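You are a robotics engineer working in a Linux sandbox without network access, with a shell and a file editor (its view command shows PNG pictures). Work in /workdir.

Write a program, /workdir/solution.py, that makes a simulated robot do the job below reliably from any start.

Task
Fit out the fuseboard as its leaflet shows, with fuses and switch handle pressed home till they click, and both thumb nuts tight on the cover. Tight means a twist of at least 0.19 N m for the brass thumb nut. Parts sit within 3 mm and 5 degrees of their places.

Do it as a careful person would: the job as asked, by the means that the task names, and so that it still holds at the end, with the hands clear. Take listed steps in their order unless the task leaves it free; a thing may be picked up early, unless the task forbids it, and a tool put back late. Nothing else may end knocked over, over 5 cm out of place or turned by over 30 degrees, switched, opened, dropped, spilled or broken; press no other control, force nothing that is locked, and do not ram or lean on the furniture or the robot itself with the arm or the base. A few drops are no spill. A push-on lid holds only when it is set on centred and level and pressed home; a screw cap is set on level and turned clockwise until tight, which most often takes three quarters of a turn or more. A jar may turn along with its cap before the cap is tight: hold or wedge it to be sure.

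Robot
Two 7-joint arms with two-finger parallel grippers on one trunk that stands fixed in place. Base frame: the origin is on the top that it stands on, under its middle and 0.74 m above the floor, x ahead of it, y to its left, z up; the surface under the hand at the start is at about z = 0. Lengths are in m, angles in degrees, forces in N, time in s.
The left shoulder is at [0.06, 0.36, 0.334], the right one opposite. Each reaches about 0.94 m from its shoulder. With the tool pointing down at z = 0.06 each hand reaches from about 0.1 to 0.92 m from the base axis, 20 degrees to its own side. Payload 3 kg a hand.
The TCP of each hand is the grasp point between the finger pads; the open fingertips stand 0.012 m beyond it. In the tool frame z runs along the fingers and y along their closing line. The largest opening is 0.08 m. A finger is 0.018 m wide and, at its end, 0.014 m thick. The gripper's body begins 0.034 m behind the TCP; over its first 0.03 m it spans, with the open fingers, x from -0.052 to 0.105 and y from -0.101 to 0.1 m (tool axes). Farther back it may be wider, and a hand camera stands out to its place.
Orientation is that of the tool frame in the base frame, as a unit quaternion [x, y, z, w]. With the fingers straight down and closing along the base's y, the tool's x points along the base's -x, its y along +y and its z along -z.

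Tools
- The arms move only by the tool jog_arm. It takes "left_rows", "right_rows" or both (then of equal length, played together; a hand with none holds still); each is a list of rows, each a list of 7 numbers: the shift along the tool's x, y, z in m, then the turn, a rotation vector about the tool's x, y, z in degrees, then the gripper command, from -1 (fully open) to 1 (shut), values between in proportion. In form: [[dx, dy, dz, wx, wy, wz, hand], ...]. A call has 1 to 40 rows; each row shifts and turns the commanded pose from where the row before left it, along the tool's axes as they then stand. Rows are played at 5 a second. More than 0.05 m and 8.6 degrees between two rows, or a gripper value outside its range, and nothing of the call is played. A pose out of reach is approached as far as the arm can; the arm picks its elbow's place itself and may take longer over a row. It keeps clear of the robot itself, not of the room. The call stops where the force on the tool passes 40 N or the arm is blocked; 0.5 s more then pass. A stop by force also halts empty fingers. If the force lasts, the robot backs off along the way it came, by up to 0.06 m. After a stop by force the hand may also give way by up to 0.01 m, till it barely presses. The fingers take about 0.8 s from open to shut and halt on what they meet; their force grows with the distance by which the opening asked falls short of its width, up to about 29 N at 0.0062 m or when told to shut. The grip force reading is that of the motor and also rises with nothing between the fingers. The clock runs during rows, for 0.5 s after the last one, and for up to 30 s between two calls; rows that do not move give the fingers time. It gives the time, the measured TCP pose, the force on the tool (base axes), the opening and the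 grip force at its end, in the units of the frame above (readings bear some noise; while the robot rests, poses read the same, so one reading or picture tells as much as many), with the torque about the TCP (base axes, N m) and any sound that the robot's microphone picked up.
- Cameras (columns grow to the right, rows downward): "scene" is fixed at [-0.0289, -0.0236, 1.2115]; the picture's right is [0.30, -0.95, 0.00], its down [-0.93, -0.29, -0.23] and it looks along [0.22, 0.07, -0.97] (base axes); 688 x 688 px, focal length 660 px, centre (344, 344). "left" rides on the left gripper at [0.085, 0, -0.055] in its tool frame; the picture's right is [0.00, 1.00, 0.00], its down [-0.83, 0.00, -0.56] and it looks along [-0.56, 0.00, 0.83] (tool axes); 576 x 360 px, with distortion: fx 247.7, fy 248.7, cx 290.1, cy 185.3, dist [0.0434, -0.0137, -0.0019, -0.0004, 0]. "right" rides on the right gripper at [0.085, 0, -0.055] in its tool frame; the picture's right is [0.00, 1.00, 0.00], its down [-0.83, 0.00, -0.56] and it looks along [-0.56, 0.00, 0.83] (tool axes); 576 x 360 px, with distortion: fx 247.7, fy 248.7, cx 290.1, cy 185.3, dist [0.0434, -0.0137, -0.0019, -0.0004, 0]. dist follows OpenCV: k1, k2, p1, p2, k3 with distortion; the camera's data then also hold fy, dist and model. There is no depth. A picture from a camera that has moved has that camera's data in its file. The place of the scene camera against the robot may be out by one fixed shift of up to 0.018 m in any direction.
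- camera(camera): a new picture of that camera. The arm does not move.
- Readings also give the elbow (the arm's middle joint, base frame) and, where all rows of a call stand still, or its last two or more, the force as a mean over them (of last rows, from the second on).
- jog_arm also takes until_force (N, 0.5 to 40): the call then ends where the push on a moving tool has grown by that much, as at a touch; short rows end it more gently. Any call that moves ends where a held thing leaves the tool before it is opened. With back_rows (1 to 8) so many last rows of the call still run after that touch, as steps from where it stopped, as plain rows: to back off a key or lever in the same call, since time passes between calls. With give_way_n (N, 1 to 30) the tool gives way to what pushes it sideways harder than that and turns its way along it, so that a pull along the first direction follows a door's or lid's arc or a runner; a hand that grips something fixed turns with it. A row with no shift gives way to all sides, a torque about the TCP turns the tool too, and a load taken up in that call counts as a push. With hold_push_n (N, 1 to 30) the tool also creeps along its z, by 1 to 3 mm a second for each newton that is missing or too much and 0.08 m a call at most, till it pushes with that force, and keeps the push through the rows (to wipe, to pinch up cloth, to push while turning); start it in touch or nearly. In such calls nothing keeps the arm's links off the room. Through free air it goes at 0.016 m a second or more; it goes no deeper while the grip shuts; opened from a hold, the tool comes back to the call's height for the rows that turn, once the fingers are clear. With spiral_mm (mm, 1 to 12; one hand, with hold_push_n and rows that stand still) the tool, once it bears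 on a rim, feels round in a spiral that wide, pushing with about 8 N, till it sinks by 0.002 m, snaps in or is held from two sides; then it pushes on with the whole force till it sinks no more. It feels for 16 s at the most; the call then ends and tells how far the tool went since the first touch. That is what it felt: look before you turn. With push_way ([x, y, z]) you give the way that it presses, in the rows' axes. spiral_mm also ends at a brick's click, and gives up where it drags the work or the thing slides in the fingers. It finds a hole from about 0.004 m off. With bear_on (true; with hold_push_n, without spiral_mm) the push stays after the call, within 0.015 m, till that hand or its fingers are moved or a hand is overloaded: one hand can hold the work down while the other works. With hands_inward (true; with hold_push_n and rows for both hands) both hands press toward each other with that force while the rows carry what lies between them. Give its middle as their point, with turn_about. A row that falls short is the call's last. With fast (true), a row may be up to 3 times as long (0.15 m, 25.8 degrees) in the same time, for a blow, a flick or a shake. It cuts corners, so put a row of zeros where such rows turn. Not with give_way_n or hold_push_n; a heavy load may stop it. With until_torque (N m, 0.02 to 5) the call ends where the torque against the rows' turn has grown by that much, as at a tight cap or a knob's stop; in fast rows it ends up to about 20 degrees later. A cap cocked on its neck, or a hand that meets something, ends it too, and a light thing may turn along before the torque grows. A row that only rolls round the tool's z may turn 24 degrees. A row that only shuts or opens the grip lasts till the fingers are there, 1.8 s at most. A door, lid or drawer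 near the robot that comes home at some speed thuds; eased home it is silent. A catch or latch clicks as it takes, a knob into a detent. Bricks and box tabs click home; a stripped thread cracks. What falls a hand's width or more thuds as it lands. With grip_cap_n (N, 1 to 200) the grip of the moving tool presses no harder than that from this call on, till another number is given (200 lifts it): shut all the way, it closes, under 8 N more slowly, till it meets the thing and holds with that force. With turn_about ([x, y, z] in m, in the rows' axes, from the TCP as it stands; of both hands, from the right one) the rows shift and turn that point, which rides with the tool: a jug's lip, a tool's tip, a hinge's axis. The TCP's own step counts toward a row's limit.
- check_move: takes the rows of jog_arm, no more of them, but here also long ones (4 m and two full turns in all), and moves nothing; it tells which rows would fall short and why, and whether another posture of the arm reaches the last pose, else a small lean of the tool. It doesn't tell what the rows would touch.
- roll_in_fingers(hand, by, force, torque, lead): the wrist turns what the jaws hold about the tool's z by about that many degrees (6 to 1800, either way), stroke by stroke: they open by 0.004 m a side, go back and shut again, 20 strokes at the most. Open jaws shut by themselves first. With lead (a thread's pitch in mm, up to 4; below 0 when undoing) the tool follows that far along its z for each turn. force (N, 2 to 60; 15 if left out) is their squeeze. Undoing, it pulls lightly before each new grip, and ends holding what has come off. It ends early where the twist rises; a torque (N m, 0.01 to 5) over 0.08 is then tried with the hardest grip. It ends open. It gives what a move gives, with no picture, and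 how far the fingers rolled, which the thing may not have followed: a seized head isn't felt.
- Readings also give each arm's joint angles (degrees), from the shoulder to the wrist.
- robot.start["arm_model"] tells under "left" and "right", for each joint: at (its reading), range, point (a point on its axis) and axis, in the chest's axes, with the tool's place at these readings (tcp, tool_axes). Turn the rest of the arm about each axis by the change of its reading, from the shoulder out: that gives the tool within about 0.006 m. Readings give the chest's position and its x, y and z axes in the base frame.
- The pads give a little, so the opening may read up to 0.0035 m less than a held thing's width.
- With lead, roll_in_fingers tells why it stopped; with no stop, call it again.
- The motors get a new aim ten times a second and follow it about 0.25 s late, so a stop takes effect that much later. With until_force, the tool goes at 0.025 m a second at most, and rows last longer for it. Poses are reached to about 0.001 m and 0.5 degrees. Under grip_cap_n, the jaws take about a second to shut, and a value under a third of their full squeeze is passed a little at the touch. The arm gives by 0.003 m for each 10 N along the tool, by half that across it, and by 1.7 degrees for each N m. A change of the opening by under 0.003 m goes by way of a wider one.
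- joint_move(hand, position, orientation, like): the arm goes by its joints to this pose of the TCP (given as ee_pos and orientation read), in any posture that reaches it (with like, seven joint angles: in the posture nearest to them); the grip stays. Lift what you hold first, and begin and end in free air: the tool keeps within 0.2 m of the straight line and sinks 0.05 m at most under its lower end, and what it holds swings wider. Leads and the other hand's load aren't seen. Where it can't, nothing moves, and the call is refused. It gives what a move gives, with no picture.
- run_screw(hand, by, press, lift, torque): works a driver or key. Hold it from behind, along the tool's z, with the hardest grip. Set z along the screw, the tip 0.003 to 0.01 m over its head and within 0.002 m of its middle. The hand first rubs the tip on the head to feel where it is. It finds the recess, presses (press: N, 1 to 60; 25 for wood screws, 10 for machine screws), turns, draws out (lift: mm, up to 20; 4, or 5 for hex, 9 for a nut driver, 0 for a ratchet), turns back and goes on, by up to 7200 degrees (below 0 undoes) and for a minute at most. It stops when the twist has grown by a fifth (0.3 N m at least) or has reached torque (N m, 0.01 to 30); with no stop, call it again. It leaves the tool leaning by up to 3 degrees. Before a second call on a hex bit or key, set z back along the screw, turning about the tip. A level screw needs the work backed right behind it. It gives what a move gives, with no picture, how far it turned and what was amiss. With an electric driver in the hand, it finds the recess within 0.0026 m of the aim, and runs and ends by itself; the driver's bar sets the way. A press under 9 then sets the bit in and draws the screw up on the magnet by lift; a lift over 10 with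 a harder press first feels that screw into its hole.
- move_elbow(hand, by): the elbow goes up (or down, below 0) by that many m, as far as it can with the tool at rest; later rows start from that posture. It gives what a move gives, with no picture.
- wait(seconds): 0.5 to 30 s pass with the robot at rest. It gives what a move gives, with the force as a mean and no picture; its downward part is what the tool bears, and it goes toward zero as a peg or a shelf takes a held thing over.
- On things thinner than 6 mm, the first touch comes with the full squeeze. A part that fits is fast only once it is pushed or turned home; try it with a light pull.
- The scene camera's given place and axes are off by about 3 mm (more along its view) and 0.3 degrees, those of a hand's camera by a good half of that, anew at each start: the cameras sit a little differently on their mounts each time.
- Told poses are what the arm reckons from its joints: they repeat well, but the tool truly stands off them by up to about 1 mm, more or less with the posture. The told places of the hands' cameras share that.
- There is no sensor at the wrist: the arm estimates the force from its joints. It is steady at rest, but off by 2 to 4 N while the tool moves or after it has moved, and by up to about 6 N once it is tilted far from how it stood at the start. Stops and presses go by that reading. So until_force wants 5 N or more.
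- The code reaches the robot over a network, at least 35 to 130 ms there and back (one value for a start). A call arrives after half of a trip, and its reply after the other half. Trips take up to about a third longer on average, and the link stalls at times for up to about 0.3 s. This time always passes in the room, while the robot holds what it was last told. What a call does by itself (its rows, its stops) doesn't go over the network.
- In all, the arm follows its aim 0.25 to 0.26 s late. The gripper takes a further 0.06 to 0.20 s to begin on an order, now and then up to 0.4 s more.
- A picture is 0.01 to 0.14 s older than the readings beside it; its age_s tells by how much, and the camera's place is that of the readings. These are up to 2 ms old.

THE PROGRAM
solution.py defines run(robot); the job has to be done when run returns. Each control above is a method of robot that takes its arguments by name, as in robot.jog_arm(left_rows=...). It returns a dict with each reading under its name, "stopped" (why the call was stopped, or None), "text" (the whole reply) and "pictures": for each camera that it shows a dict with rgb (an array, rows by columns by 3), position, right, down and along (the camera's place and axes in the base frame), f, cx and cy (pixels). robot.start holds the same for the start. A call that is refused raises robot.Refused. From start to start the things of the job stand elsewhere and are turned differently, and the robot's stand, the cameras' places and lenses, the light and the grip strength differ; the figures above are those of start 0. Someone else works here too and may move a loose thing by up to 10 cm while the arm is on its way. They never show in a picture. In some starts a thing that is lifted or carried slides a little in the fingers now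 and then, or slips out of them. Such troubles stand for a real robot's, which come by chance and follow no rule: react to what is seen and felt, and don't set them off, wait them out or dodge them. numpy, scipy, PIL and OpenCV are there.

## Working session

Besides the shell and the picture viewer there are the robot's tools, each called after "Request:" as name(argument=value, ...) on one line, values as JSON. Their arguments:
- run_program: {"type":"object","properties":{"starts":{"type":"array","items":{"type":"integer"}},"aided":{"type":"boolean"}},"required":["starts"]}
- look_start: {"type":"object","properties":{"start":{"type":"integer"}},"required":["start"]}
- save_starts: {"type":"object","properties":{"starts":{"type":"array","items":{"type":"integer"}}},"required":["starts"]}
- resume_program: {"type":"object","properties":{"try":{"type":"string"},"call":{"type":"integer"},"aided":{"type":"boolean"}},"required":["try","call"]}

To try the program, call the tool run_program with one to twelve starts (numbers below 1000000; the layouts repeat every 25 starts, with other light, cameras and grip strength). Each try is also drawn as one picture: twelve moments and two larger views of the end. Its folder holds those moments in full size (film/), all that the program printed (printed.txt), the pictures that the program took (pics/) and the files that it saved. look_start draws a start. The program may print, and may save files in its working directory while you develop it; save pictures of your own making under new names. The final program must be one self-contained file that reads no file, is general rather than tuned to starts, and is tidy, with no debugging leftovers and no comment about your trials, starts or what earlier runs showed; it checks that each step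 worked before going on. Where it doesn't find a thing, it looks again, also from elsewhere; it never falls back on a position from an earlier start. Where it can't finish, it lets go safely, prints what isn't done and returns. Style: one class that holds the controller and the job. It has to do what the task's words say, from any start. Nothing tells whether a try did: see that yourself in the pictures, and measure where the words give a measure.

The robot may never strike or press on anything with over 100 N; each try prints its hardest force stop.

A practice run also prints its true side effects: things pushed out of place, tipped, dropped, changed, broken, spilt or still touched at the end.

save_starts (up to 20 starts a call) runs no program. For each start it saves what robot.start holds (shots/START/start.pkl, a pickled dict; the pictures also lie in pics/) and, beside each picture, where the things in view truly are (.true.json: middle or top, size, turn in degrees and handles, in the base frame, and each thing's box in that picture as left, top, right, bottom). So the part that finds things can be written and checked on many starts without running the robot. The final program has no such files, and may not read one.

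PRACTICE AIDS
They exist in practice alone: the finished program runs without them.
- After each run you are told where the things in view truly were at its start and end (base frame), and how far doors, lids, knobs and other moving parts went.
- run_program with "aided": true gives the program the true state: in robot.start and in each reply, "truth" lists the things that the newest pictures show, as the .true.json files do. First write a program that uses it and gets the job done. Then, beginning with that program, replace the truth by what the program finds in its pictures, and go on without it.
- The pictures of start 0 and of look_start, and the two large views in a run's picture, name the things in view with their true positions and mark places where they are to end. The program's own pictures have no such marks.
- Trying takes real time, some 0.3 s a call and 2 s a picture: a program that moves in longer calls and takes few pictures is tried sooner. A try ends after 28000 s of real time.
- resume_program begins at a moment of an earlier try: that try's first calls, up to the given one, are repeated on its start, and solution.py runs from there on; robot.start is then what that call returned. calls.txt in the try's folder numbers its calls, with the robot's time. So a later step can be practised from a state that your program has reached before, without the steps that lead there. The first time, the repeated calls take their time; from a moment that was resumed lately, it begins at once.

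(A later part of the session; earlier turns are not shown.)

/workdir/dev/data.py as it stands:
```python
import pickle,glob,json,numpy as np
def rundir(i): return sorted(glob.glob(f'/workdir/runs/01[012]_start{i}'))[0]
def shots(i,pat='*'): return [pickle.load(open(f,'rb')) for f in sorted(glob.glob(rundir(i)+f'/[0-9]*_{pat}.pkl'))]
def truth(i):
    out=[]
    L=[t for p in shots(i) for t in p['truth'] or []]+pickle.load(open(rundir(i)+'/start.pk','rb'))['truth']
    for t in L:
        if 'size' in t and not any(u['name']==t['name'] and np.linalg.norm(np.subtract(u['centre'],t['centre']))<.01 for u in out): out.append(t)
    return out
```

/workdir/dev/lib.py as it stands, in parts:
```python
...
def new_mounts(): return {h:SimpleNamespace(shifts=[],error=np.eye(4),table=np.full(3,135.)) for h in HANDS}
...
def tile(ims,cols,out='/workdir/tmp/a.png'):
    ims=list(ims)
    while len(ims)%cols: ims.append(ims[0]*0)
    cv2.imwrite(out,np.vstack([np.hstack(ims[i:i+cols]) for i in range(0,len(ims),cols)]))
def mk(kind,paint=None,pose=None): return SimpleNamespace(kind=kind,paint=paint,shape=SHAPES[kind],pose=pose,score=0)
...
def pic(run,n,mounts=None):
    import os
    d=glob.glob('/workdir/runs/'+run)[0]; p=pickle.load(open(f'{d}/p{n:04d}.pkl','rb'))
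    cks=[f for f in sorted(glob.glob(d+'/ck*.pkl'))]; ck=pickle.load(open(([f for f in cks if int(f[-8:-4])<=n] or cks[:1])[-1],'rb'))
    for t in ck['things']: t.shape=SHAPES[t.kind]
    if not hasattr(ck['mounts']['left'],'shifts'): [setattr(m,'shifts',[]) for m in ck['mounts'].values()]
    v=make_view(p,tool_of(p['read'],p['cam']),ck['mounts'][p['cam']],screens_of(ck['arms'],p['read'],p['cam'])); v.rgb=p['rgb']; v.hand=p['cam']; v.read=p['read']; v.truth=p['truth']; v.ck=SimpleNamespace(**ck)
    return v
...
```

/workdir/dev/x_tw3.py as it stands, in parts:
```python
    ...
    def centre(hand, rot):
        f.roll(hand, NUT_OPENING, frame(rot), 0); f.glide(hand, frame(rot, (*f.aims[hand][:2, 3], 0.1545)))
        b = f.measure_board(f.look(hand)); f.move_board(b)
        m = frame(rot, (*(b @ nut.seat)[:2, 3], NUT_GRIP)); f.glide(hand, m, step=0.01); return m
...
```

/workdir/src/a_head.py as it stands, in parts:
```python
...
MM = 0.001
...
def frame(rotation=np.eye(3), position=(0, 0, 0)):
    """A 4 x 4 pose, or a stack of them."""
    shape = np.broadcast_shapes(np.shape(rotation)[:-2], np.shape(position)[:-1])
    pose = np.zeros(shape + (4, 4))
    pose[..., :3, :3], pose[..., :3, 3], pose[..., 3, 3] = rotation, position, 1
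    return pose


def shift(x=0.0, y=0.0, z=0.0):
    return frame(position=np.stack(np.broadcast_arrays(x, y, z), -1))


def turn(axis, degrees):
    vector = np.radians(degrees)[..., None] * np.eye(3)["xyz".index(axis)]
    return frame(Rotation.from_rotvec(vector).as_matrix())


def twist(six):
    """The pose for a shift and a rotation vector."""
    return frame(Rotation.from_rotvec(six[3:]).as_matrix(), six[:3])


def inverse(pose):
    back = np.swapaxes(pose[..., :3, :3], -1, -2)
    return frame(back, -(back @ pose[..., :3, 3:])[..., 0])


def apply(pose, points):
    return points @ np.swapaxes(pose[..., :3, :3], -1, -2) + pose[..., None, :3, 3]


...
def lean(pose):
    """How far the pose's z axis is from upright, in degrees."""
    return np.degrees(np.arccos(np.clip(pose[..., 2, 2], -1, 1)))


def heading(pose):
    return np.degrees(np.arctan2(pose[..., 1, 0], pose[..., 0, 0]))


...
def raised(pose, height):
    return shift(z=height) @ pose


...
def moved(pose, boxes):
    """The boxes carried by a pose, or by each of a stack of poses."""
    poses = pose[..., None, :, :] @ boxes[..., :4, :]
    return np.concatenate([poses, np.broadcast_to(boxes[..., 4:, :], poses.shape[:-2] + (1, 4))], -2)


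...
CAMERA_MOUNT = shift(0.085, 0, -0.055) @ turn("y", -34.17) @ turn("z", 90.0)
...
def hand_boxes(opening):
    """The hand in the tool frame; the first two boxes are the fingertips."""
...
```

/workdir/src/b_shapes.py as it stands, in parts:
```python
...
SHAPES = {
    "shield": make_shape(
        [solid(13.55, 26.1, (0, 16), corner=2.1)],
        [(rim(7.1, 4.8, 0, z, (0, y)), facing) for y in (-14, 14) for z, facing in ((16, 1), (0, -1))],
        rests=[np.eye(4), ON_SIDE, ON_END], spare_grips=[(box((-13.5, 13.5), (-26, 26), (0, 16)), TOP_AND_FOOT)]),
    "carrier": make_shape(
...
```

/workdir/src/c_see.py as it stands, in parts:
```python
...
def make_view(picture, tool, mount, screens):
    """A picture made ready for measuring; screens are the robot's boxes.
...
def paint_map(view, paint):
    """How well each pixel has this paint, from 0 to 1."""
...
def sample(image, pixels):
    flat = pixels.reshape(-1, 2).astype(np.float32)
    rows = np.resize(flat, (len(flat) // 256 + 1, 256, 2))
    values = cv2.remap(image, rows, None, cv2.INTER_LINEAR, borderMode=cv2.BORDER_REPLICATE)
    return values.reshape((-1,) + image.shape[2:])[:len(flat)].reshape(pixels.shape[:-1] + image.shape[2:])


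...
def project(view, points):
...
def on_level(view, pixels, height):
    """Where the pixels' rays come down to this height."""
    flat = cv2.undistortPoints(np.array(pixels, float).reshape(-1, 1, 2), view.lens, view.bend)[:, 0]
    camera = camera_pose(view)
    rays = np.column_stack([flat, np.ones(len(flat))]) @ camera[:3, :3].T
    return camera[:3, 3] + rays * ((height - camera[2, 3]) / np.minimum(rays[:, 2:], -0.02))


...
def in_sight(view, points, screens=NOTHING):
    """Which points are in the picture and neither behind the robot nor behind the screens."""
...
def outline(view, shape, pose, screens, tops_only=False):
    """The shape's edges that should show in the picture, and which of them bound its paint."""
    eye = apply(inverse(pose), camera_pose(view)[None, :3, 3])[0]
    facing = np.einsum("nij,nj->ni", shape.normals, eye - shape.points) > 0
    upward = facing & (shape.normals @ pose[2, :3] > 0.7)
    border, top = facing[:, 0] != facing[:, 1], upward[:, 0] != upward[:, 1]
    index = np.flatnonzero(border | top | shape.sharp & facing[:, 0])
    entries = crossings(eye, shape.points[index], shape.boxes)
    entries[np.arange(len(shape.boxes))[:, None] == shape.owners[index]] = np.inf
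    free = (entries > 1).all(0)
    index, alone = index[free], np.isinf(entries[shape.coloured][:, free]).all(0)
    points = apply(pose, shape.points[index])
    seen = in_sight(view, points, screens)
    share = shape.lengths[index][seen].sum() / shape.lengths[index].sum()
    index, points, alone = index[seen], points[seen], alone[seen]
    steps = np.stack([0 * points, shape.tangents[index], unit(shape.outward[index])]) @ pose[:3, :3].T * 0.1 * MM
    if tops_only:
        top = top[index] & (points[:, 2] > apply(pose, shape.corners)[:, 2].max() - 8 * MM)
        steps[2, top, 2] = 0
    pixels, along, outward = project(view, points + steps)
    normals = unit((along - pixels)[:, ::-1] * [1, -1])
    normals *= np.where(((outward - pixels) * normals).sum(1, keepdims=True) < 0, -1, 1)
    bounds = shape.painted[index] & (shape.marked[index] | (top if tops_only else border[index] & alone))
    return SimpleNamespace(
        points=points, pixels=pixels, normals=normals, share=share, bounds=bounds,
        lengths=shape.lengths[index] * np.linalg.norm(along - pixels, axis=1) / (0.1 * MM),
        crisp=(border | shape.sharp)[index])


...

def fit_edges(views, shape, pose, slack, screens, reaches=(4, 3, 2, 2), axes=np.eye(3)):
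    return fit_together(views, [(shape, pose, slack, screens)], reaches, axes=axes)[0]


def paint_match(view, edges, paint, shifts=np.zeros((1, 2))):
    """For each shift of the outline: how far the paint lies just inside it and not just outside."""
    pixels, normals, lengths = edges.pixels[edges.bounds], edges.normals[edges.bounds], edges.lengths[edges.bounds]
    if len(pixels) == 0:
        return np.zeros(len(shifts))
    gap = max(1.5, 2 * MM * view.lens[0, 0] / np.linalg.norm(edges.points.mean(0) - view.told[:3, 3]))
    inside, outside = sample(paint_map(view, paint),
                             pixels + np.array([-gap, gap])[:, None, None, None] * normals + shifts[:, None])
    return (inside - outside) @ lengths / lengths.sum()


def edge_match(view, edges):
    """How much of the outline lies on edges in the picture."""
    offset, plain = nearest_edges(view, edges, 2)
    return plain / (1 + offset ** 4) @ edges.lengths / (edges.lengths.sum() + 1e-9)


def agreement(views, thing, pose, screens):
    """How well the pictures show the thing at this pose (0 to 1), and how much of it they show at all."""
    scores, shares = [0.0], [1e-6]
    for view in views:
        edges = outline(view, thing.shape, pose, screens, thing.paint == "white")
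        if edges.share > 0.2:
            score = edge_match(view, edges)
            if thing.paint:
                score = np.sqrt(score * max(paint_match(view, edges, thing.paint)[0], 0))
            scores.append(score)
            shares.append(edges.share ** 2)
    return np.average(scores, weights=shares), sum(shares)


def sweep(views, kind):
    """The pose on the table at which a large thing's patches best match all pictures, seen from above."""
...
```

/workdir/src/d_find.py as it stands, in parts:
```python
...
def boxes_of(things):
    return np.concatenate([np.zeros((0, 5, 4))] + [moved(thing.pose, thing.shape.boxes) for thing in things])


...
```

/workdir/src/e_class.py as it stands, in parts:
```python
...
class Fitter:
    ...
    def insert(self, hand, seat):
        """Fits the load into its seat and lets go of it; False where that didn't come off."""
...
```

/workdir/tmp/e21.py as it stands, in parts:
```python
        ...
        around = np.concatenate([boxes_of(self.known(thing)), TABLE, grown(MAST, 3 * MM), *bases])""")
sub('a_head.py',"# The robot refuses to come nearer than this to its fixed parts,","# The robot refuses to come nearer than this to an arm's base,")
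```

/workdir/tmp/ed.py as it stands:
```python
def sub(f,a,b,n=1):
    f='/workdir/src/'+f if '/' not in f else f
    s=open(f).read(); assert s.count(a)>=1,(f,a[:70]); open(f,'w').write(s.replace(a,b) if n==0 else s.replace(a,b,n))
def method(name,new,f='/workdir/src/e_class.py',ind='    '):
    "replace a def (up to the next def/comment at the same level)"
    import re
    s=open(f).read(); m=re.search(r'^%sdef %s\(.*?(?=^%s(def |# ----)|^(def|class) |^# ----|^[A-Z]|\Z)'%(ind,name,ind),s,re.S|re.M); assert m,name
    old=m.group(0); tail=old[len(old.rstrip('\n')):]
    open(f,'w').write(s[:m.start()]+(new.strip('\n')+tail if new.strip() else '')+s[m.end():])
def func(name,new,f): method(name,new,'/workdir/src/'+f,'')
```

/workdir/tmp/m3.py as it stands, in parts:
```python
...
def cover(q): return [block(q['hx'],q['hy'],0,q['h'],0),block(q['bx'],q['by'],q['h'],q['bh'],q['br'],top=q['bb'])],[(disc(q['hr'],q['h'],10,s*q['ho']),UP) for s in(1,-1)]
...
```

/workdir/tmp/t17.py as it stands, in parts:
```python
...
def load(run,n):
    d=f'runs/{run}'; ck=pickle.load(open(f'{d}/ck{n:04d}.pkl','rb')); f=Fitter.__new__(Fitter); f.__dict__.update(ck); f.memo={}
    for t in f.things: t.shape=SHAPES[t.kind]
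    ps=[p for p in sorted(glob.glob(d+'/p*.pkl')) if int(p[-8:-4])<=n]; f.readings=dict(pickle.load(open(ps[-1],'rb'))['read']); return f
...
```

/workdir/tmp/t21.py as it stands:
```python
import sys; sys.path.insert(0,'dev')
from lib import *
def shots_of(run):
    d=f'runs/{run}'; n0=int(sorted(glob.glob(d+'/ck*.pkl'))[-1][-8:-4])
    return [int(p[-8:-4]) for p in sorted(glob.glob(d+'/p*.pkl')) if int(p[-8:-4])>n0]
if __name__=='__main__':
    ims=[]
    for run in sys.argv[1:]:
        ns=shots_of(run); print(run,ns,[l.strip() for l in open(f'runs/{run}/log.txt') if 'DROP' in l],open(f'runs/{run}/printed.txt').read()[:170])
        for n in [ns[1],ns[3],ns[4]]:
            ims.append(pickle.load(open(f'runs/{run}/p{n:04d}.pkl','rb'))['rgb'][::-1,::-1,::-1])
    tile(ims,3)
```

Request:
resume_program(try="028_start72", call=471, aided=true)

```text
start 72: the program ran to its end; ended at 767 s after 33 calls; force stops 0; side effects: none; picture: runs/037_start72/film.png
truly, at the start (base frame, m): spare fuseboard middle [0.275, -0.203, 0.06], turned 101.0 degrees; red fuse shield middle [0.172, -0.465, 0.008], turned -168.0 degrees; blue fuse shield middle [0.392, -0.656, 0.008], turned -95.0 degrees; white fuse shield middle [0.277, -0.541, 0.008], turned 176.0 degrees; green fuse shield middle [0.322, -0.444, 0.008], turned 161.0 degrees; white fuse shield middle [0.503, -0.431, 0.008], turned 68.0 degrees; yellow fuse shield middle [0.489, -0.293, 0.008], turned -74.0 degrees; clear fuse cover middle [0.402, 0.127, 0.033], turned -90.0 degrees; red fuse carrier middle [0.078, 0.072, 0.02], turned 152.0 degrees; blue fuse carrier middle [0.527, 0.152, 0.02], turned -23.0 degrees; white fuse carrier middle [0.169, 0.229, 0.02], turned 85.0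 degrees; green fuse carrier middle [0.196, 0.034, 0.02], turned 165.0 degrees; white fuse carrier middle [0.443, -0.037, 0.02], turned 87.0 degrees; yellow fuse carrier middle [0.254, 0.347, 0.02], turned 1.0 degrees; main switch handle middle [0.53, -0.15, 0.012], turned 98.0 degrees; brass thumb nut middle [0.469, -0.199, 0.007], turned 102.0 degrees
truly, at the end (base frame, m): spare fuseboard middle [0.275, -0.202, 0.06], turned 101.0 degrees; red fuse shield middle [0.296, -0.31, 0.066], turned 101.0 degrees; blue fuse shield middle [0.291, -0.278, 0.066], turned -78.0 degrees; white fuse shield middle [0.271, -0.185, 0.066], turned -79.0 degrees; green fuse shield middle [0.278, -0.216, 0.066], turned -79.0 degrees; white fuse shield middle [0.284, -0.247, 0.066], turned -78.0 degrees; yellow fuse shield middle [0.266, -0.153, 0.066], turned -78.0 degrees; clear fuse cover middle [0.115, -0.176, 0.033], turned 116.0 degrees; red fuse carrier middle [0.297, -0.31, 0.083], turned 101.0 degrees; blue fuse carrier middle [0.475, -0.074, 0.02], turned -53.0 degrees; white fuse carrier middle [0.271, -0.184, 0.083], turned -78.0 degrees; green fuse carrier middle [0.278, -0.216, 0.083], turned 102.0 degrees; white fuse carrier middle [0.284, -0.248, 0.083], turned 101.0 degrees; yellow fuse carrier middle [0.265, -0.153, 0.083], turned 101.0 degrees; main switch handle middle [0.249, -0.075, 0.082], turned -79.0 degrees; brass thumb nut middle [0.469, -0.199, 0.007], turned 102.0 degrees
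[{'name': 'clear fuse cover', 'centre': [0.115, -0.176, 0.033], 'size': [0.244, 0.061, 0.065], 'yaw': 116.0, 'tilt': 180, 'foot_top_z': [0.0, 0.065]}]
calls 501 clock 766.7 cpu 2
```

Request:
resume_program(try="028_start72", call=471, aided=true)

```text
start 72: the program ran to its end; ended at 757 s after 29 calls; force stops 0; side effects: none; picture: runs/038_start72/film.png
truly, at the start (base frame, m): spare fuseboard middle [0.275, -0.203, 0.06], turned 101.0 degrees; red fuse shield middle [0.172, -0.465, 0.008], turned -168.0 degrees; blue fuse shield middle [0.392, -0.656, 0.008], turned -95.0 degrees; white fuse shield middle [0.277, -0.541, 0.008], turned 176.0 degrees; green fuse shield middle [0.322, -0.444, 0.008], turned 161.0 degrees; white fuse shield middle [0.503, -0.431, 0.008], turned 68.0 degrees; yellow fuse shield middle [0.489, -0.293, 0.008], turned -74.0 degrees; clear fuse cover middle [0.402, 0.127, 0.033], turned -90.0 degrees; red fuse carrier middle [0.078, 0.072, 0.02], turned 152.0 degrees; blue fuse carrier middle [0.527, 0.152, 0.02], turned -23.0 degrees; white fuse carrier middle [0.169, 0.229, 0.02], turned 85.0 degrees; green fuse carrier middle [0.196, 0.034, 0.02], turned 165.0 degrees; white fuse carrier middle [0.443, -0.037, 0.02], turned 87.0 degrees; yellow fuse carrier middle [0.254, 0.347, 0.02], turned 1.0 degrees; main switch handle middle [0.53, -0.15, 0.012], turned 98.0 degrees; brass thumb nut middle [0.469, -0.199, 0.007], turned 102.0 degrees
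truly, at the end (base frame, m): spare fuseboard middle [0.275, -0.202, 0.06], turned 101.0 degrees; red fuse shield middle [0.296, -0.31, 0.066], turned 101.0 degrees; blue fuse shield middle [0.291, -0.278, 0.066], turned -78.0 degrees; white fuse shield middle [0.271, -0.185, 0.066], turned -79.0 degrees; green fuse shield middle [0.278, -0.216, 0.066], turned -79.0 degrees; white fuse shield middle [0.284, -0.247, 0.066], turned -78.0 degrees; yellow fuse shield middle [0.266, -0.153, 0.066], turned -78.0 degrees; clear fuse cover middle [0.326, -0.408, 0.075], turned 106.0 degrees; red fuse carrier middle [0.297, -0.31, 0.083], turned 101.0 degrees; blue fuse carrier middle [0.475, -0.074, 0.02], turned -53.0 degrees; white fuse carrier middle [0.271, -0.184, 0.083], turned -78.0 degrees; green fuse carrier middle [0.277, -0.216, 0.083], turned 102.0 degrees; white fuse carrier middle [0.284, -0.248, 0.083], turned 101.0 degrees; yellow fuse carrier middle [0.265, -0.154, 0.083], turned 101.0 degrees; brass thumb nut middle [0.469, -0.199, 0.007], turned 102.0 degrees; brass thumb nut middle [0.264, -0.635, 0.007], turned -85.0 degrees
[{'name': 'clear fuse cover', 'centre': [0.326, -0.408, 0.075], 'size': [0.244, 0.061, 0.065], 'yaw': 106.0, 'tilt': 22, 'foot_top_z': [0.0, 0.151]}]
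calls 496 clock 757.3 cpu 1
```

Request:
resume_program(try="028_start72", call=471, aided=true)

```text
start 72: the program ran to its end; ended at 766 s after 29 calls; force stops 0; side effects: none; picture: runs/039_start72/film.png
truly, at the start (base frame, m): spare fuseboard middle [0.275, -0.203, 0.06], turned 101.0 degrees; red fuse shield middle [0.172, -0.465, 0.008], turned -168.0 degrees; blue fuse shield middle [0.392, -0.656, 0.008], turned -95.0 degrees; white fuse shield middle [0.277, -0.541, 0.008], turned 176.0 degrees; green fuse shield middle [0.322, -0.444, 0.008], turned 161.0 degrees; white fuse shield middle [0.503, -0.431, 0.008], turned 68.0 degrees; yellow fuse shield middle [0.489, -0.293, 0.008], turned -74.0 degrees; clear fuse cover middle [0.402, 0.127, 0.033], turned -90.0 degrees; red fuse carrier middle [0.078, 0.072, 0.02], turned 152.0 degrees; blue fuse carrier middle [0.527, 0.152, 0.02], turned -23.0 degrees; white fuse carrier middle [0.169, 0.229, 0.02], turned 85.0 degrees; green fuse carrier middle [0.196, 0.034, 0.02], turned 165.0 degrees; white fuse carrier middle [0.443, -0.037, 0.02], turned 87.0 degrees; yellow fuse carrier middle [0.254, 0.347, 0.02], turned 1.0 degrees; main switch handle middle [0.53, -0.15, 0.012], turned 98.0 degrees; brass thumb nut middle [0.469, -0.199, 0.007], turned 102.0 degrees
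truly, at the end (base frame, m): spare fuseboard middle [0.275, -0.202, 0.06], turned 101.0 degrees; red fuse shield middle [0.296, -0.31, 0.066], turned 101.0 degrees; blue fuse shield middle [0.291, -0.278, 0.066], turned -78.0 degrees; white fuse shield middle [0.271, -0.185, 0.066], turned -79.0 degrees; green fuse shield middle [0.278, -0.216, 0.066], turned -79.0 degrees; white fuse shield middle [0.284, -0.247, 0.066], turned -78.0 degrees; yellow fuse shield middle [0.266, -0.153, 0.066], turned -78.0 degrees; clear fuse cover middle [0.126, -0.142, 0.031], turned -94.0 degrees; red fuse carrier middle [0.297, -0.31, 0.083], turned 101.0 degrees; blue fuse carrier middle [0.475, -0.074, 0.02], turned -53.0 degrees; white fuse carrier middle [0.271, -0.185, 0.083], turned -78.0 degrees; green fuse carrier middle [0.277, -0.216, 0.083], turned 102.0 degrees; white fuse carrier middle [0.284, -0.248, 0.083], turned 101.0 degrees; yellow fuse carrier middle [0.265, -0.153, 0.083], turned 101.0 degrees; main switch handle middle [0.249, -0.075, 0.082], turned -79.0 degrees; brass thumb nut middle [0.469, -0.199, 0.007], turned 102.0 degrees
[{'name': 'clear fuse cover', 'centre': [0.126, -0.142, 0.031], 'size': [0.244, 0.061, 0.065], 'yaw': -94.0, 'tilt': 149, 'foot_top_z': [-0.013, 0.075]}]
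calls 500 clock 765.8 cpu 2
```

```bash
cd /workdir; sed -i 's/for n in \[ns\[1\],ns\[3\],ns\[4\]\]/for n in [ns[0],ns[1],ns[-1]]/' tmp/t21.py; python tmp/t21.py 036_start72 037_start72 038_start72 039_start72 | cut -c1-130
```

```text
036_start72 [489, 493, 495, 497] ['DROP at (-138.0 43.9 140.0 y-167.5 l0.0) speed 0.0'] [{'name': 'clear fuse cover', 'centre': [0
calls 497 clock 76
037_start72 [485, 492, 495, 497, 499, 501] ['DROP at (19.8 13.3 140.0 y178.1 l0.0) speed 0.0'] [{'name': 'clear fuse cover', 'cent
calls 501 clock 766
038_start72 [489, 492, 494, 496] ['DROP at (-101.6 4.5 140.0 y169.4 l0.0) speed 0.0'] [{'name': 'clear fuse cover', 'centre': [0.3
calls 496 clock 757.
039_start72 [485, 489, 491, 493, 496, 498, 500] ['DROP at (64.3 13.5 140.0 y-7.6 l0.0) speed 0.0'] [{'name': 'clear fuse cover', '
calls 500 clock 
```

View /workdir/tmp/a.png

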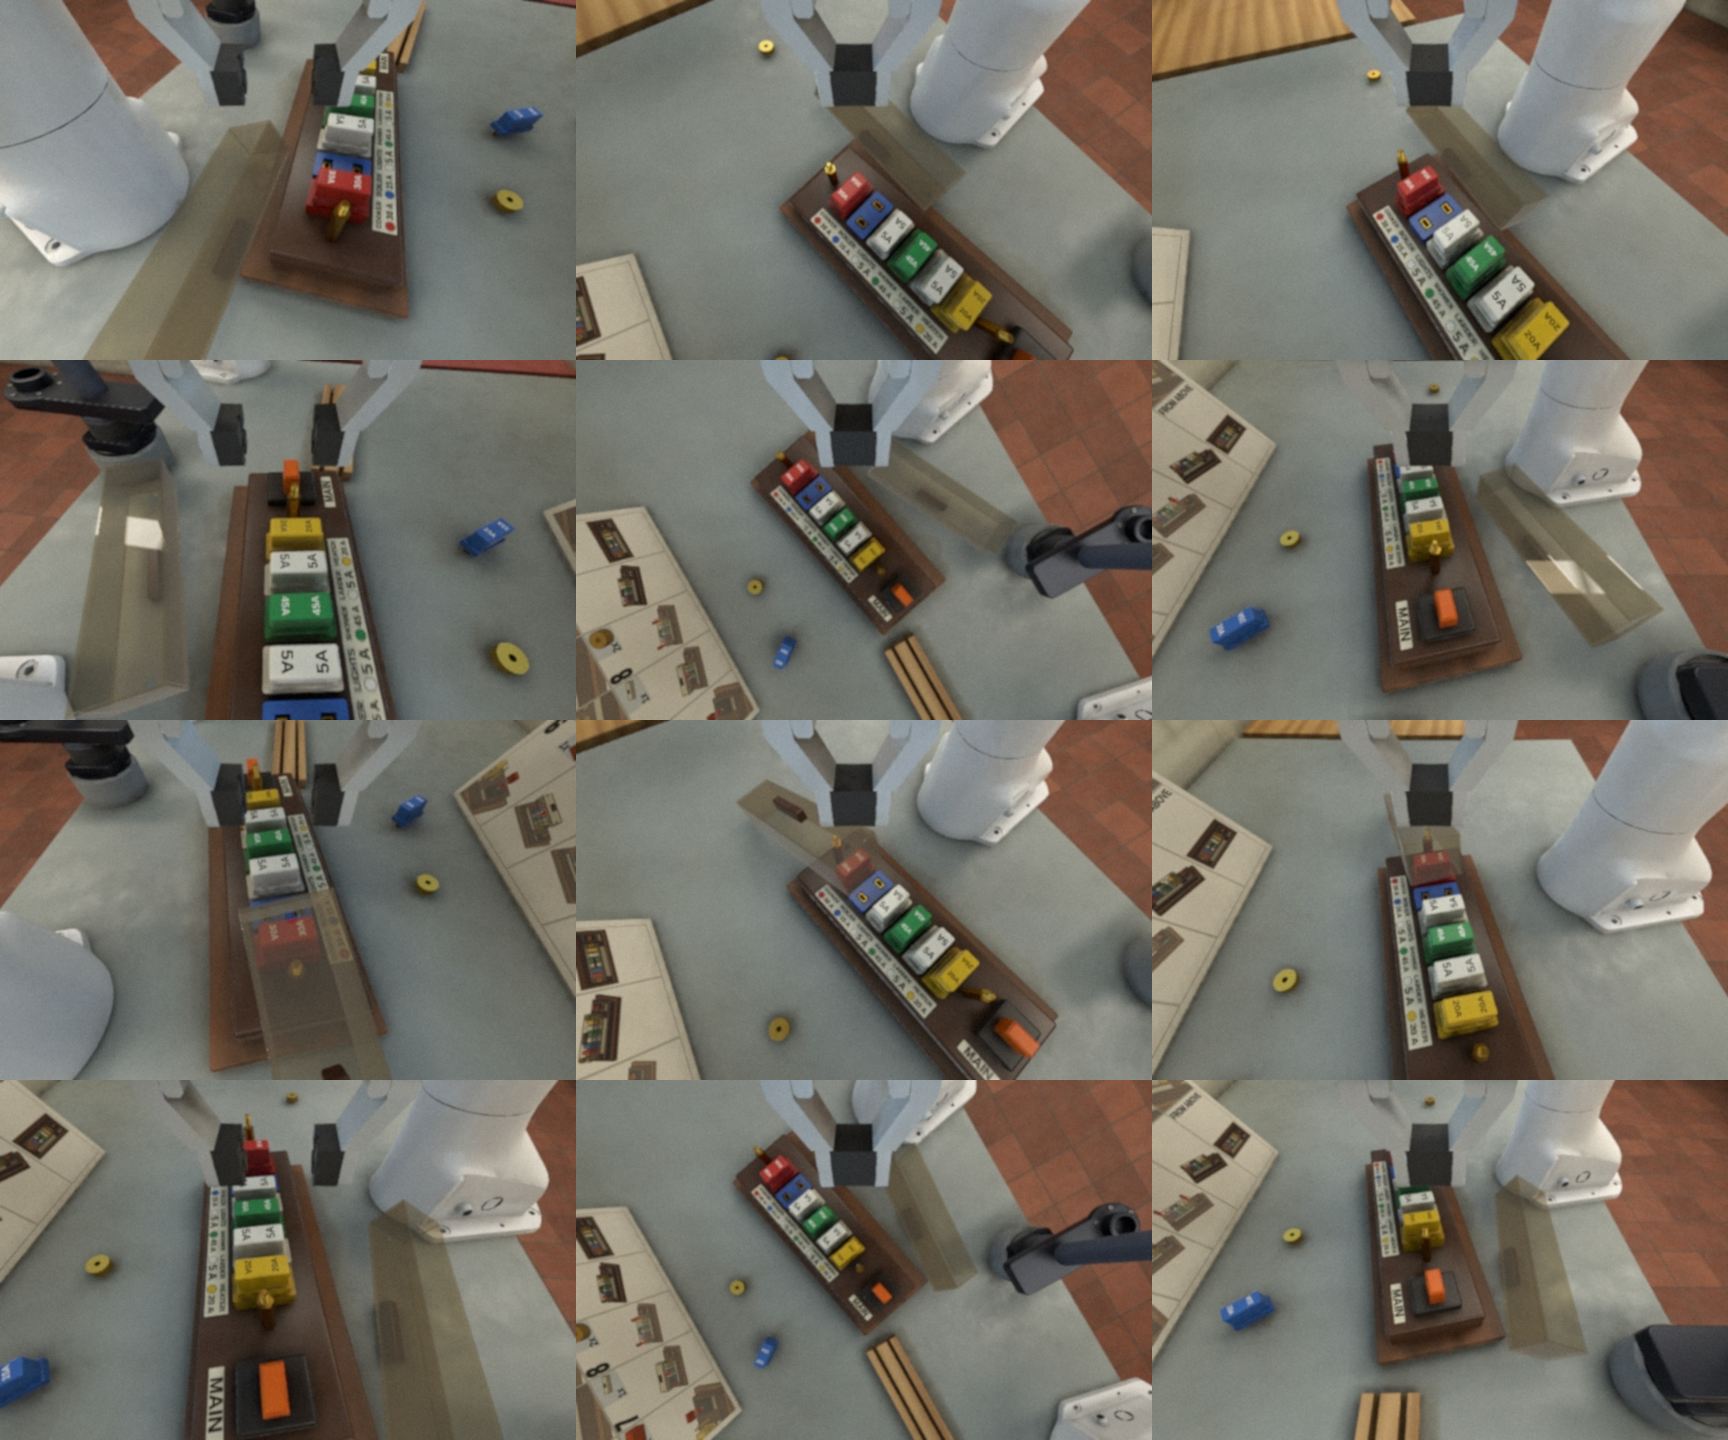

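```bash
cd /workdir; cp -r src tmp/src_bak7; cat > tmp/t22.py <<'E'
import sys,json; sys.path.insert(0,'dev'); sys.path.insert(0,'tmp')
from lib import *
from t21 import shots_of
def case(run):
    ns=shots_of(run); V=[pic(run,n) for n in ns]; ck=V[0].ck
    for v in V: v.mount=ck.mounts[v.hand]
    tr=[t for v in V for t in v.truth or [] if 'cover' in t['name']][-1]
    known=[t for t in ck.things if t.pose is not None and t.kind!='cover']
    return V,known,tr
def case76(ns=(531,534,548,550,541)):
    mounts=new_mounts(); V=[]
    for n in ns:
        f=glob.glob(f'runs/035_start76/pics/{n}_*.png')[0]; p=json.load(open(f[:-3]+'json')); p['rgb']=cv2.imread(f)[:,:,::-1].copy(); h=f.split('_')[-1][:-4]
        p['position']=np.array(p['position']); cam=frame(Rotation.from_matrix(np.column_stack([p['right'],p['down'],p['along']])).as_matrix(),p['position']); tool=cam@inverse(CAMERA_MOUNT)
        v=make_view(p,tool,mounts[h],moved(tool,hand_boxes(0.0 if h=='left' else .06)[:4])); v.rgb=p['rgb']; V.append(v)
    known=[mk('board',None,shift(.285,0)@turn('z',-90.))]
    return V,known,dict(centre=[.402,.118,.031],yaw=-97,tilt=90)
if __name__=='__main__':
    ims=[]
    for name in ['76','036_start72','037_start72','038_start72','039_start72']:
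        V,known,tr=case76() if name=='76' else case(name)
        for vs in (V[1:3],V):
            t=time.time(); s,p=sweep(vs,'cover'); print(name,len(vs),'%.2f'%s,p[:3,3],heading(p),'true',tr['centre'],tr['yaw'],tr['tilt'],'%.1fs'%(time.time()-t))
        print([v.told[:3,3] for v in V])
        for v in (V[0],V[1],V[-1]): ims.append(cv2.resize(np.uint8(255*np.dstack([paint_map(v,'smoky')]*2+[paint_map(v,'brown')]))[::-1,::-1],None,fx=.6,fy=.6))
    tile(ims,3)
E
export OMP_NUM_THREADS=1 OPENBLAS_NUM_THREADS=1; python tmp/t22.py
```

```text
76 2 1.42 [0.41 0.12 0.  ] 84.0 true [0.402, 0.118, 0.031] -97 90 1.8s
76 5 1.39 [0.41 0.12 0.  ] 84.0 true [0.402, 0.118, 0.031] -97 90 1.9s
[array([0.45 , 0.097, 0.381]), array([0.45 , 0.096, 0.381]), array([0.406, 0.123, 0.38 ]), array([0.405, 0.122, 0.381]), array([0.49 , 0.112, 0.263])]
036_start72 2 1.14 [ 0.205 -0.37   0.   ] 96.00000000000001 true [0.203, -0.37, 0.031] 96.0 150 2.1s
036_start72 4 1.10 [ 0.205 -0.37   0.   ] 96.00000000000001 true [0.203, -0.37, 0.031] 96.0 150 2.5s
[array([ 0.295, -0.425,  0.261]), array([ 0.33 , -0.244,  0.359]), array([ 0.446, -0.347,  0.313]), array([ 0.338, -0.179,  0.314])]
037_start72 2 1.31 [ 0.125 -0.17   0.   ] 116.00000000000001 true [0.115, -0.176, 0.033] 116.0 180 2.0s
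037_start72 6 0.96 [ 0.585 -0.135  0.   ] 100.0 true [0.115, -0.176, 0.033] 116.0 180 2.8s
[array([ 0.273, -0.27 ,  0.261]), array([ 0.26 , -0.185,  0.46 ]), array([ 0.258, -0.185,  0.38 ]), array([ 0.338, -0.354,  0.313]), array([ 0.444, -0.186,  0.313]), array([ 0.259, -0.001,  0.313])]
038_start72 2 1.22 [ 0.305 -0.43   0.   ] 132.0 true [0.326, -0.408, 0.075] 106.0 22 1.9s
038_start72 4 1.11 [ 0.31 -0.43  0.  ] 128.0 true [0.326, -0.408, 0.075] 106.0 22 2.3s
[array([ 0.294, -0.388,  0.261]), array([ 0.356, -0.194,  0.359]), array([ 0.477, -0.302,  0.313]), array([ 0.292, -0.117,  0.313])]
039_start72 2 1.19 [ 0.15  -0.145  0.   ] 84.0 true [0.126, -0.142, 0.031] -94.0 149 1.7s
039_start72 7 1.09 [ 0.125 -0.14   0.   ] 88.0 true [0.126, -0.142, 0.031] -94.0 149 2.6s
[array([ 0.243, -0.056,  0.261]), array([ 0.25 , -0.141,  0.46 ]), array([ 0.248, -0.141,  0.38 ]), array([ 0.081, -0.064,  0.313]), array([ 0.327, -0.31 ,  0.312]), array([ 0.434, -0.142,  0.313]), array([0.249, 0.044, 0.313])]
```

View /workdir/tmp/a.png

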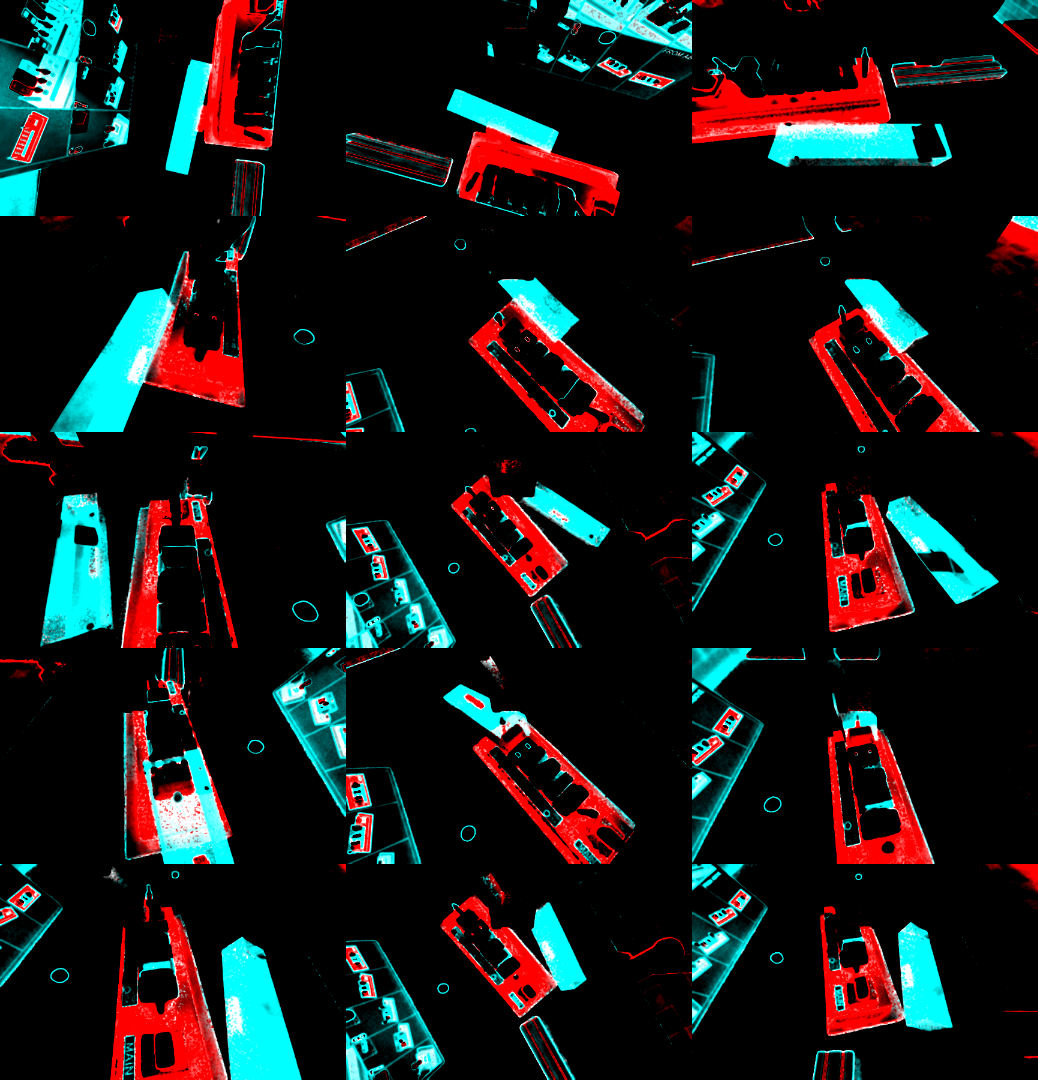

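```bash
cd /workdir; python - <<'E'
import sys; sys.path.insert(0,'tmp')
from ed import *
sub('a_head.py','''    return frame(Rotation.from_rotvec(six[3:]).as_matrix(), six[:3])''','''    return frame(Rotation.from_rotvec(six[..., 3:]).as_matrix(), six[..., :3])''')
E
cat > tmp/t23.py <<'E'
import sys; sys.path.insert(0,'tmp')
from t22 import *
import lib
G=lib.__dict__
src=open('src/c_see.py').read()
src=src.replace("index = np.flatnonzero(border | top | shape.sharp & facing[:, 0])","index = np.flatnonzero(border | top | shape.sharp & (facing[:, 0] | CLEAR[0] & (shape.owners == 1)))")
src=src.replace("    free = (entries > 1).all(0)","    free = (entries[shape.coloured] > 1).all(0)")
G['CLEAR']=CLEAR=[True]; exec(src,G); globals().update({k:G[k] for k in('outline','fit_edges','agreement','edge_match','paint_match')})
def swarm_search(views, shape, near, screens, seed=0):
    rng = np.random.default_rng(seed); maps = []
    for view in views:
        pixels = np.mgrid[0:view.extent[1] + 1:2, 0:view.extent[0] + 1:2][::-1].reshape(2, -1).T
        bare = in_sight(view, on_level(view, pixels, 0.0), screens).reshape(view.extent[::-1] // 2 + 1)
        maps.append((paint_map(view, "smoky") - 2 * paint_map(view, "table"))[::2, ::2] * bare)
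    points = (shape.points[shape.owners == 1][::4] - shape.centre) * [0.99, 0.95, 0.95]
    count = 6000
    swarm = (shift(*rng.normal((*near[:2], 0.04), (0.1, 0.1, 0.01), (count, 3)).T) @ turn("z", rng.uniform(0, 360, count))
             @ turn("y", rng.normal(0, 8, count)) @ turn("x", rng.uniform(0, 360, count)))
    for spread in np.geomspace(1, 0.05, 30):
        low = apply(swarm, shape.corners - shape.centre)[..., 2].min(1)
        swarm = raised(swarm, np.maximum(-low, 0))
        at = apply(swarm, points)
        scores = np.mean([sample(m, project(v, at) / 2).mean(1) for v, m in zip(views, maps)], 0) - np.maximum(low, 0)
        best = swarm[np.argsort(-scores)[:200]]
        noise = rng.normal(0, spread, (1000, 6)) * [0.02, 0.012, 0.012, 0.3, 0.12, 0.12]
        swarm = np.concatenate([best, best.repeat(5, 0) @ twist(noise)])
    return scores.max(), best[0]
def desc(p): return '%s yaw %.0f tilt %.0f pitch %.0f low %.0f'%((apply(p,SH.centre[None])[0]*1e3).round(),heading(p),lean(p),np.degrees(np.arcsin(p[2,0])),1e3*apply(p,SH.corners)[:,2].min())
SH=SHAPES['cover']; C=mk('cover','brown')
if __name__=='__main__':
  for name in ['76','036_start72','037_start72','038_start72','039_start72']:
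    V,known,tr=case76() if name=='76' else case(name)
    near=np.array([.45,.1]) if name=='76' else V[0].ck.cover.last; scr=boxes_of(known)
    print(name,'TRUE',tr['centre'],tr['yaw'],tr['tilt'])
    for vs in ([V[:2],V[::2]] if name=='76' else [V[1:3],V[:3],V[1:]]):
        t=time.time(); s,p=swarm_search(vs,SH,near,scr); print('  swarm',len(vs),'%.2f'%s,desc(p@shift(*-SH.centre)),'%.1fs'%(time.time()-t))
        for roll in (0.,90.,180.,270.):
            q=p@shift(z=25*MM-SH.centre[2])@turn('x',roll)@shift(z=-25*MM)
            q=fit_edges(vs,SH,q,[8,8,8,8,8,8],scr,(7,5,4,3,2,2))
            E=[outline(v,SH,q,scr) for v in vs]
            print('     ',desc(q),'agree %.2f'%agreement(vs,C,q,scr)[0],'edge %.2f'%np.mean([edge_match(v,e) for v,e in zip(vs,E)]),'paint %.2f'%np.mean([paint_match(v,e,'brown')[0] for v,e in zip(vs,E)]))
E
export OMP_NUM_THREADS=1 OPENBLAS_NUM_THREADS=1; python tmp/t23.py 2>&1 | sed 's/  */ /g'
```

```text
76 TRUE [0.402, 0.118, 0.031] -97 90
 swarm 2 0.70 [658. -20. 122.] yaw 146 tilt 56 pitch 52 low 0 0.8s
 [656. -20. 125.] yaw 144 tilt 57 pitch 51 low 3 agree 0.02 edge 0.38 paint 0.00
 [659. -16. 115.] yaw 144 tilt 107 pitch 51 low -2 agree 0.04 edge 0.31 paint -0.04
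 [643. -22. 117.] yaw 142 tilt 123 pitch 50 low 4 agree 0.00 edge 0.41 paint -0.01
 [655. -30. 118.] yaw 143 tilt 72 pitch 51 low -4 agree 0.13 edge 0.26 paint 0.06
 swarm 3 0.53 [673. 86. 116.] yaw 2 tilt 51 pitch -51 low 0 1.0s
 [674. 86. 113.] yaw 2 tilt 52 pitch -52 low -4 agree 0.07 edge 0.17 paint -0.05
 [669. 80. 108.] yaw 5 tilt 92 pitch -51 low -7 agree 0.01 edge 0.17 paint -0.03
 [659. 87. 108.] yaw 2 tilt 128 pitch -52 low -0 agree 0.00 edge 0.17 paint -0.03
 [668. 95. 108.] yaw 5 tilt 88 pitch -51 low -7 agree 0.10 edge 0.17 paint 0.03
036_start72 TRUE [0.203, -0.37, 0.031] 96.0 150
 swarm 2 0.64 [ 204. -372. 35.] yaw -83 tilt 130 pitch -0 low 0 2.3s
 [ 210. -370. 46.] yaw -84 tilt 137 pitch -1 low 11 agree 0.20 edge 0.24 paint 0.17
 [ 205. -370. 43.] yaw -84 tilt 46 pitch -1 low -2 agree 0.00 edge 0.29 paint -0.00
 [ 200. -371. 57.] yaw -84 tilt 43 pitch -1 low 11 agree 0.00 edge 0.25 paint -0.01
 [ 194. -371. 33.] yaw -84 tilt 134 pitch -1 low -2 agree 0.00 edge 0.31 paint -0.00
 swarm 3 0.64 [ 205. -373. 34.] yaw -84 tilt 134 pitch -0 low 0 3.2s
 [ 201. -371. 31.] yaw -84 tilt 150 pitch -0 low -1 agree 0.35 edge 0.32 paint 0.36
 [ 204. -370. 44.] yaw -84 tilt 49 pitch -0 low -1 agree 0.02 edge 0.24 paint 0.00
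 [ 197. -373. 55.] yaw -83 tilt 39 pitch 1 low 7 agree 0.00 edge 0.16 paint -0.00
 [ 193. -372. 34.] yaw -84 tilt 131 pitch -0 low -1 agree 0.00 edge 0.23 paint -0.00
 swarm 3 0.65 [ 205. -374. 35.] yaw -82 tilt 130 pitch -0 low 0 2.7s
 [ 202. -370. 30.] yaw -84 tilt 149 pitch -0 low -1 agree 0.34 edge 0.35 paint 0.32
 [ 205. -370. 43.] yaw -84 tilt 46 pitch -1 low -3 agree 0.00 edge 0.27 paint -0.05
 [ 195. -371. 43.] yaw -84 tilt 32 pitch -1 low -2 agree 0.02 edge 0.32 paint -0.00
 [ 194. -371. 33.] yaw -84 tilt 134 pitch -1 low -2 agree 0.01 edge 0.28 paint -0.00
037_start72 TRUE [0.115, -0.176, 0.033] 116.0 180
 swarm 2 0.81 [ 102. -173. 37.] yaw 117 tilt 78 pitch -0 low -0 2.1s
 [ 97. -175. 30.] yaw 117 tilt 87 pitch -1 low -4 agree 0.00 edge 0.23 paint -0.00
 [ 111. -169. 48.] yaw 119 tilt 9 pitch -5 low 1 agree 0.00 edge 0.22 paint -0.11
 [ 111. -168. 30.] yaw 117 tilt 93 pitch -1 low -4 agree 0.07 edge 0.24 paint 0.02
 [ 106. -173. 32.] yaw 119 tilt 163 pitch -5 low -4 agree 0.00 edge 0.21 paint -0.24
 swarm 3 0.81 [ 102. -172. 39.] yaw 118 tilt 74 pitch -0 low 0 3.0s
 [ 105. -171. 48.] yaw 119 tilt 83 pitch -4 low 5 agree 0.00 edge 0.15 paint -0.00
 [ 110. -168. 50.] yaw 121 tilt 21 pitch -6 low -4 agree 0.00 edge 0.17 paint -0.06
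 [ 115. -164. 42.] yaw 118 tilt 96 pitch -2 low 6 agree 0.06 edge 0.18 paint 0.04
 [ 107. -171. 36.] yaw 120 tilt 160 pitch -5 low -1 agree 0.00 edge 0.17 paint -0.20
 swarm 5 0.68 [ 116. -169. 35.] yaw -61 tilt 109 pitch 0 low 0 4.7s
 [ 120. -171. 38.] yaw -65 tilt 99 pitch -1 low 4 agree 0.08 edge 0.21 paint 0.05
 [ 106. -178. 37.] yaw -64 tilt 22 pitch -0 low -4 agree 0.00 edge 0.22 paint -0.05
 [ 109. -177. 43.] yaw -64 tilt 80 pitch 0 low 7 agree 0.00 edge 0.20 paint 0.00
 [ 106. -178. 26.] yaw -64 tilt 165 pitch -0 low -7 agree 0.03 edge 0.23 paint -0.02
038_start72 TRUE [0.326, -0.408, 0.075] 106.0 22
 swarm 2 0.45 [ 293. -387. 40.] yaw 114 tilt 70 pitch -0 low -0 2.1s
 [ 297. -386. 41.] yaw 114 tilt 74 pitch -2 low -3 agree 0.05 edge 0.21 paint 0.02
 [ 300. -391. 35.] yaw 113 tilt 16 pitch 0 low -5 agree 0.00 edge 0.19 paint -0.05
 [ 311. -380. 40.] yaw 113 tilt 106 pitch -0 low 5 agree 0.00 edge 0.20 paint -0.03
 [ 297. -396. 21.] yaw 112 tilt 164 pitch 1 low -13 agree 0.00 edge 0.20 paint -0.00
 swarm 3 0.31 [ 308. -386. 35.] yaw -66 tilt 110 pitch -0 low 0 3.1s
 [ 311. -382. 38.] yaw -66 tilt 106 pitch 2 low -0 agree 0.01 edge 0.16 paint -0.01
 [ 300. -390. 37.] yaw -67 tilt 16 pitch 0 low -4 agree 0.00 edge 0.14 paint -0.03
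 [ 298. -387. 41.] yaw -67 tilt 74 pitch 2 low -1 agree 0.06 edge 0.17 paint 0.03
 [ 295. -388. 26.] yaw -66 tilt 164 pitch 1 low -7 agree 0.02 edge 0.16 paint -0.00
 swarm 3 0.36 [ 319. -376. 73.] yaw 106 tilt 109 pitch 19 low 0 2.9s
 [ 322. -376. 79.] yaw 107 tilt 107 pitch 19 low 7 agree 0.00 edge 0.18 paint -0.05
 [ 305. -373. 66.] yaw 103 tilt 152 pitch 24 low -7 agree 0.16 edge 0.21 paint 0.30
 [ 308. -381. 81.] yaw 106 tilt 74 pitch 20 low 2 agree 0.01 edge 0.17 paint -0.02
 [ 310. -378. 79.] yaw 103 tilt 29 pitch 25 low -9 agree 0.06 edge 0.21 paint 0.05
039_start72 TRUE [0.126, -0.142, 0.031] -94.0 149
 swarm 2 0.85 [ 130. -143. 31.] yaw -94 tilt 90 pitch -0 low 0 1.9s
 [ 131. -143. 39.] yaw -93 tilt 76 pitch 1 low -2 agree 0.20 edge 0.21 paint 0.18
 [ 123. -140. 44.] yaw -92 tilt 4 pitch 3 low 3 agree 0.00 edge 0.17 paint -0.00
 [ 117. -142. 35.] yaw -93 tilt 104 pitch 1 low -1 agree 0.00 edge 0.20 paint 0.00
 [ 122. -140. 21.] yaw -93 tilt 169 pitch 1 low -12 agree 0.20 edge 0.21 paint 0.19
 swarm 3 0.78 [ 131. -143. 31.] yaw -94 tilt 90 pitch -0 low 0 2.8s
 [ 129. -142. 32.] yaw -93 tilt 92 pitch 2 low -3 agree 0.07 edge 0.13 paint 0.06
 [ 118. -140. 33.] yaw -94 tilt 8 pitch -0 low -4 agree 0.00 edge 0.23 paint -0.00
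 [ 117. -142. 37.] yaw -93 tilt 87 pitch 0 low 5 agree 0.00 edge 0.15 paint 0.00
 [ 120. -140. 17.] yaw -94 tilt 172 pitch -0 low -16 agree 0.12 edge 0.22 paint 0.07
 swarm 6 0.67 [ 127. -143. 33.] yaw -95 tilt 142 pitch 0 low -0 5.6s
 [ 127. -142. 31.] yaw -94 tilt 148 pitch 0 low 0 agree 0.39 edge 0.34 paint 0.47
 [ 128. -142. 44.] yaw -93 tilt 44 pitch 1 low -2 agree 0.07 edge 0.23 paint 0.05
 [ 118. -141. 44.] yaw -94 tilt 32 pitch 0 low 0 agree 0.00 edge 0.32 paint -0.00
 [ 117. -141. 33.] yaw -94 tilt 135 pitch 0 low -2 agree 0.00 edge 0.23 paint -0.00
```

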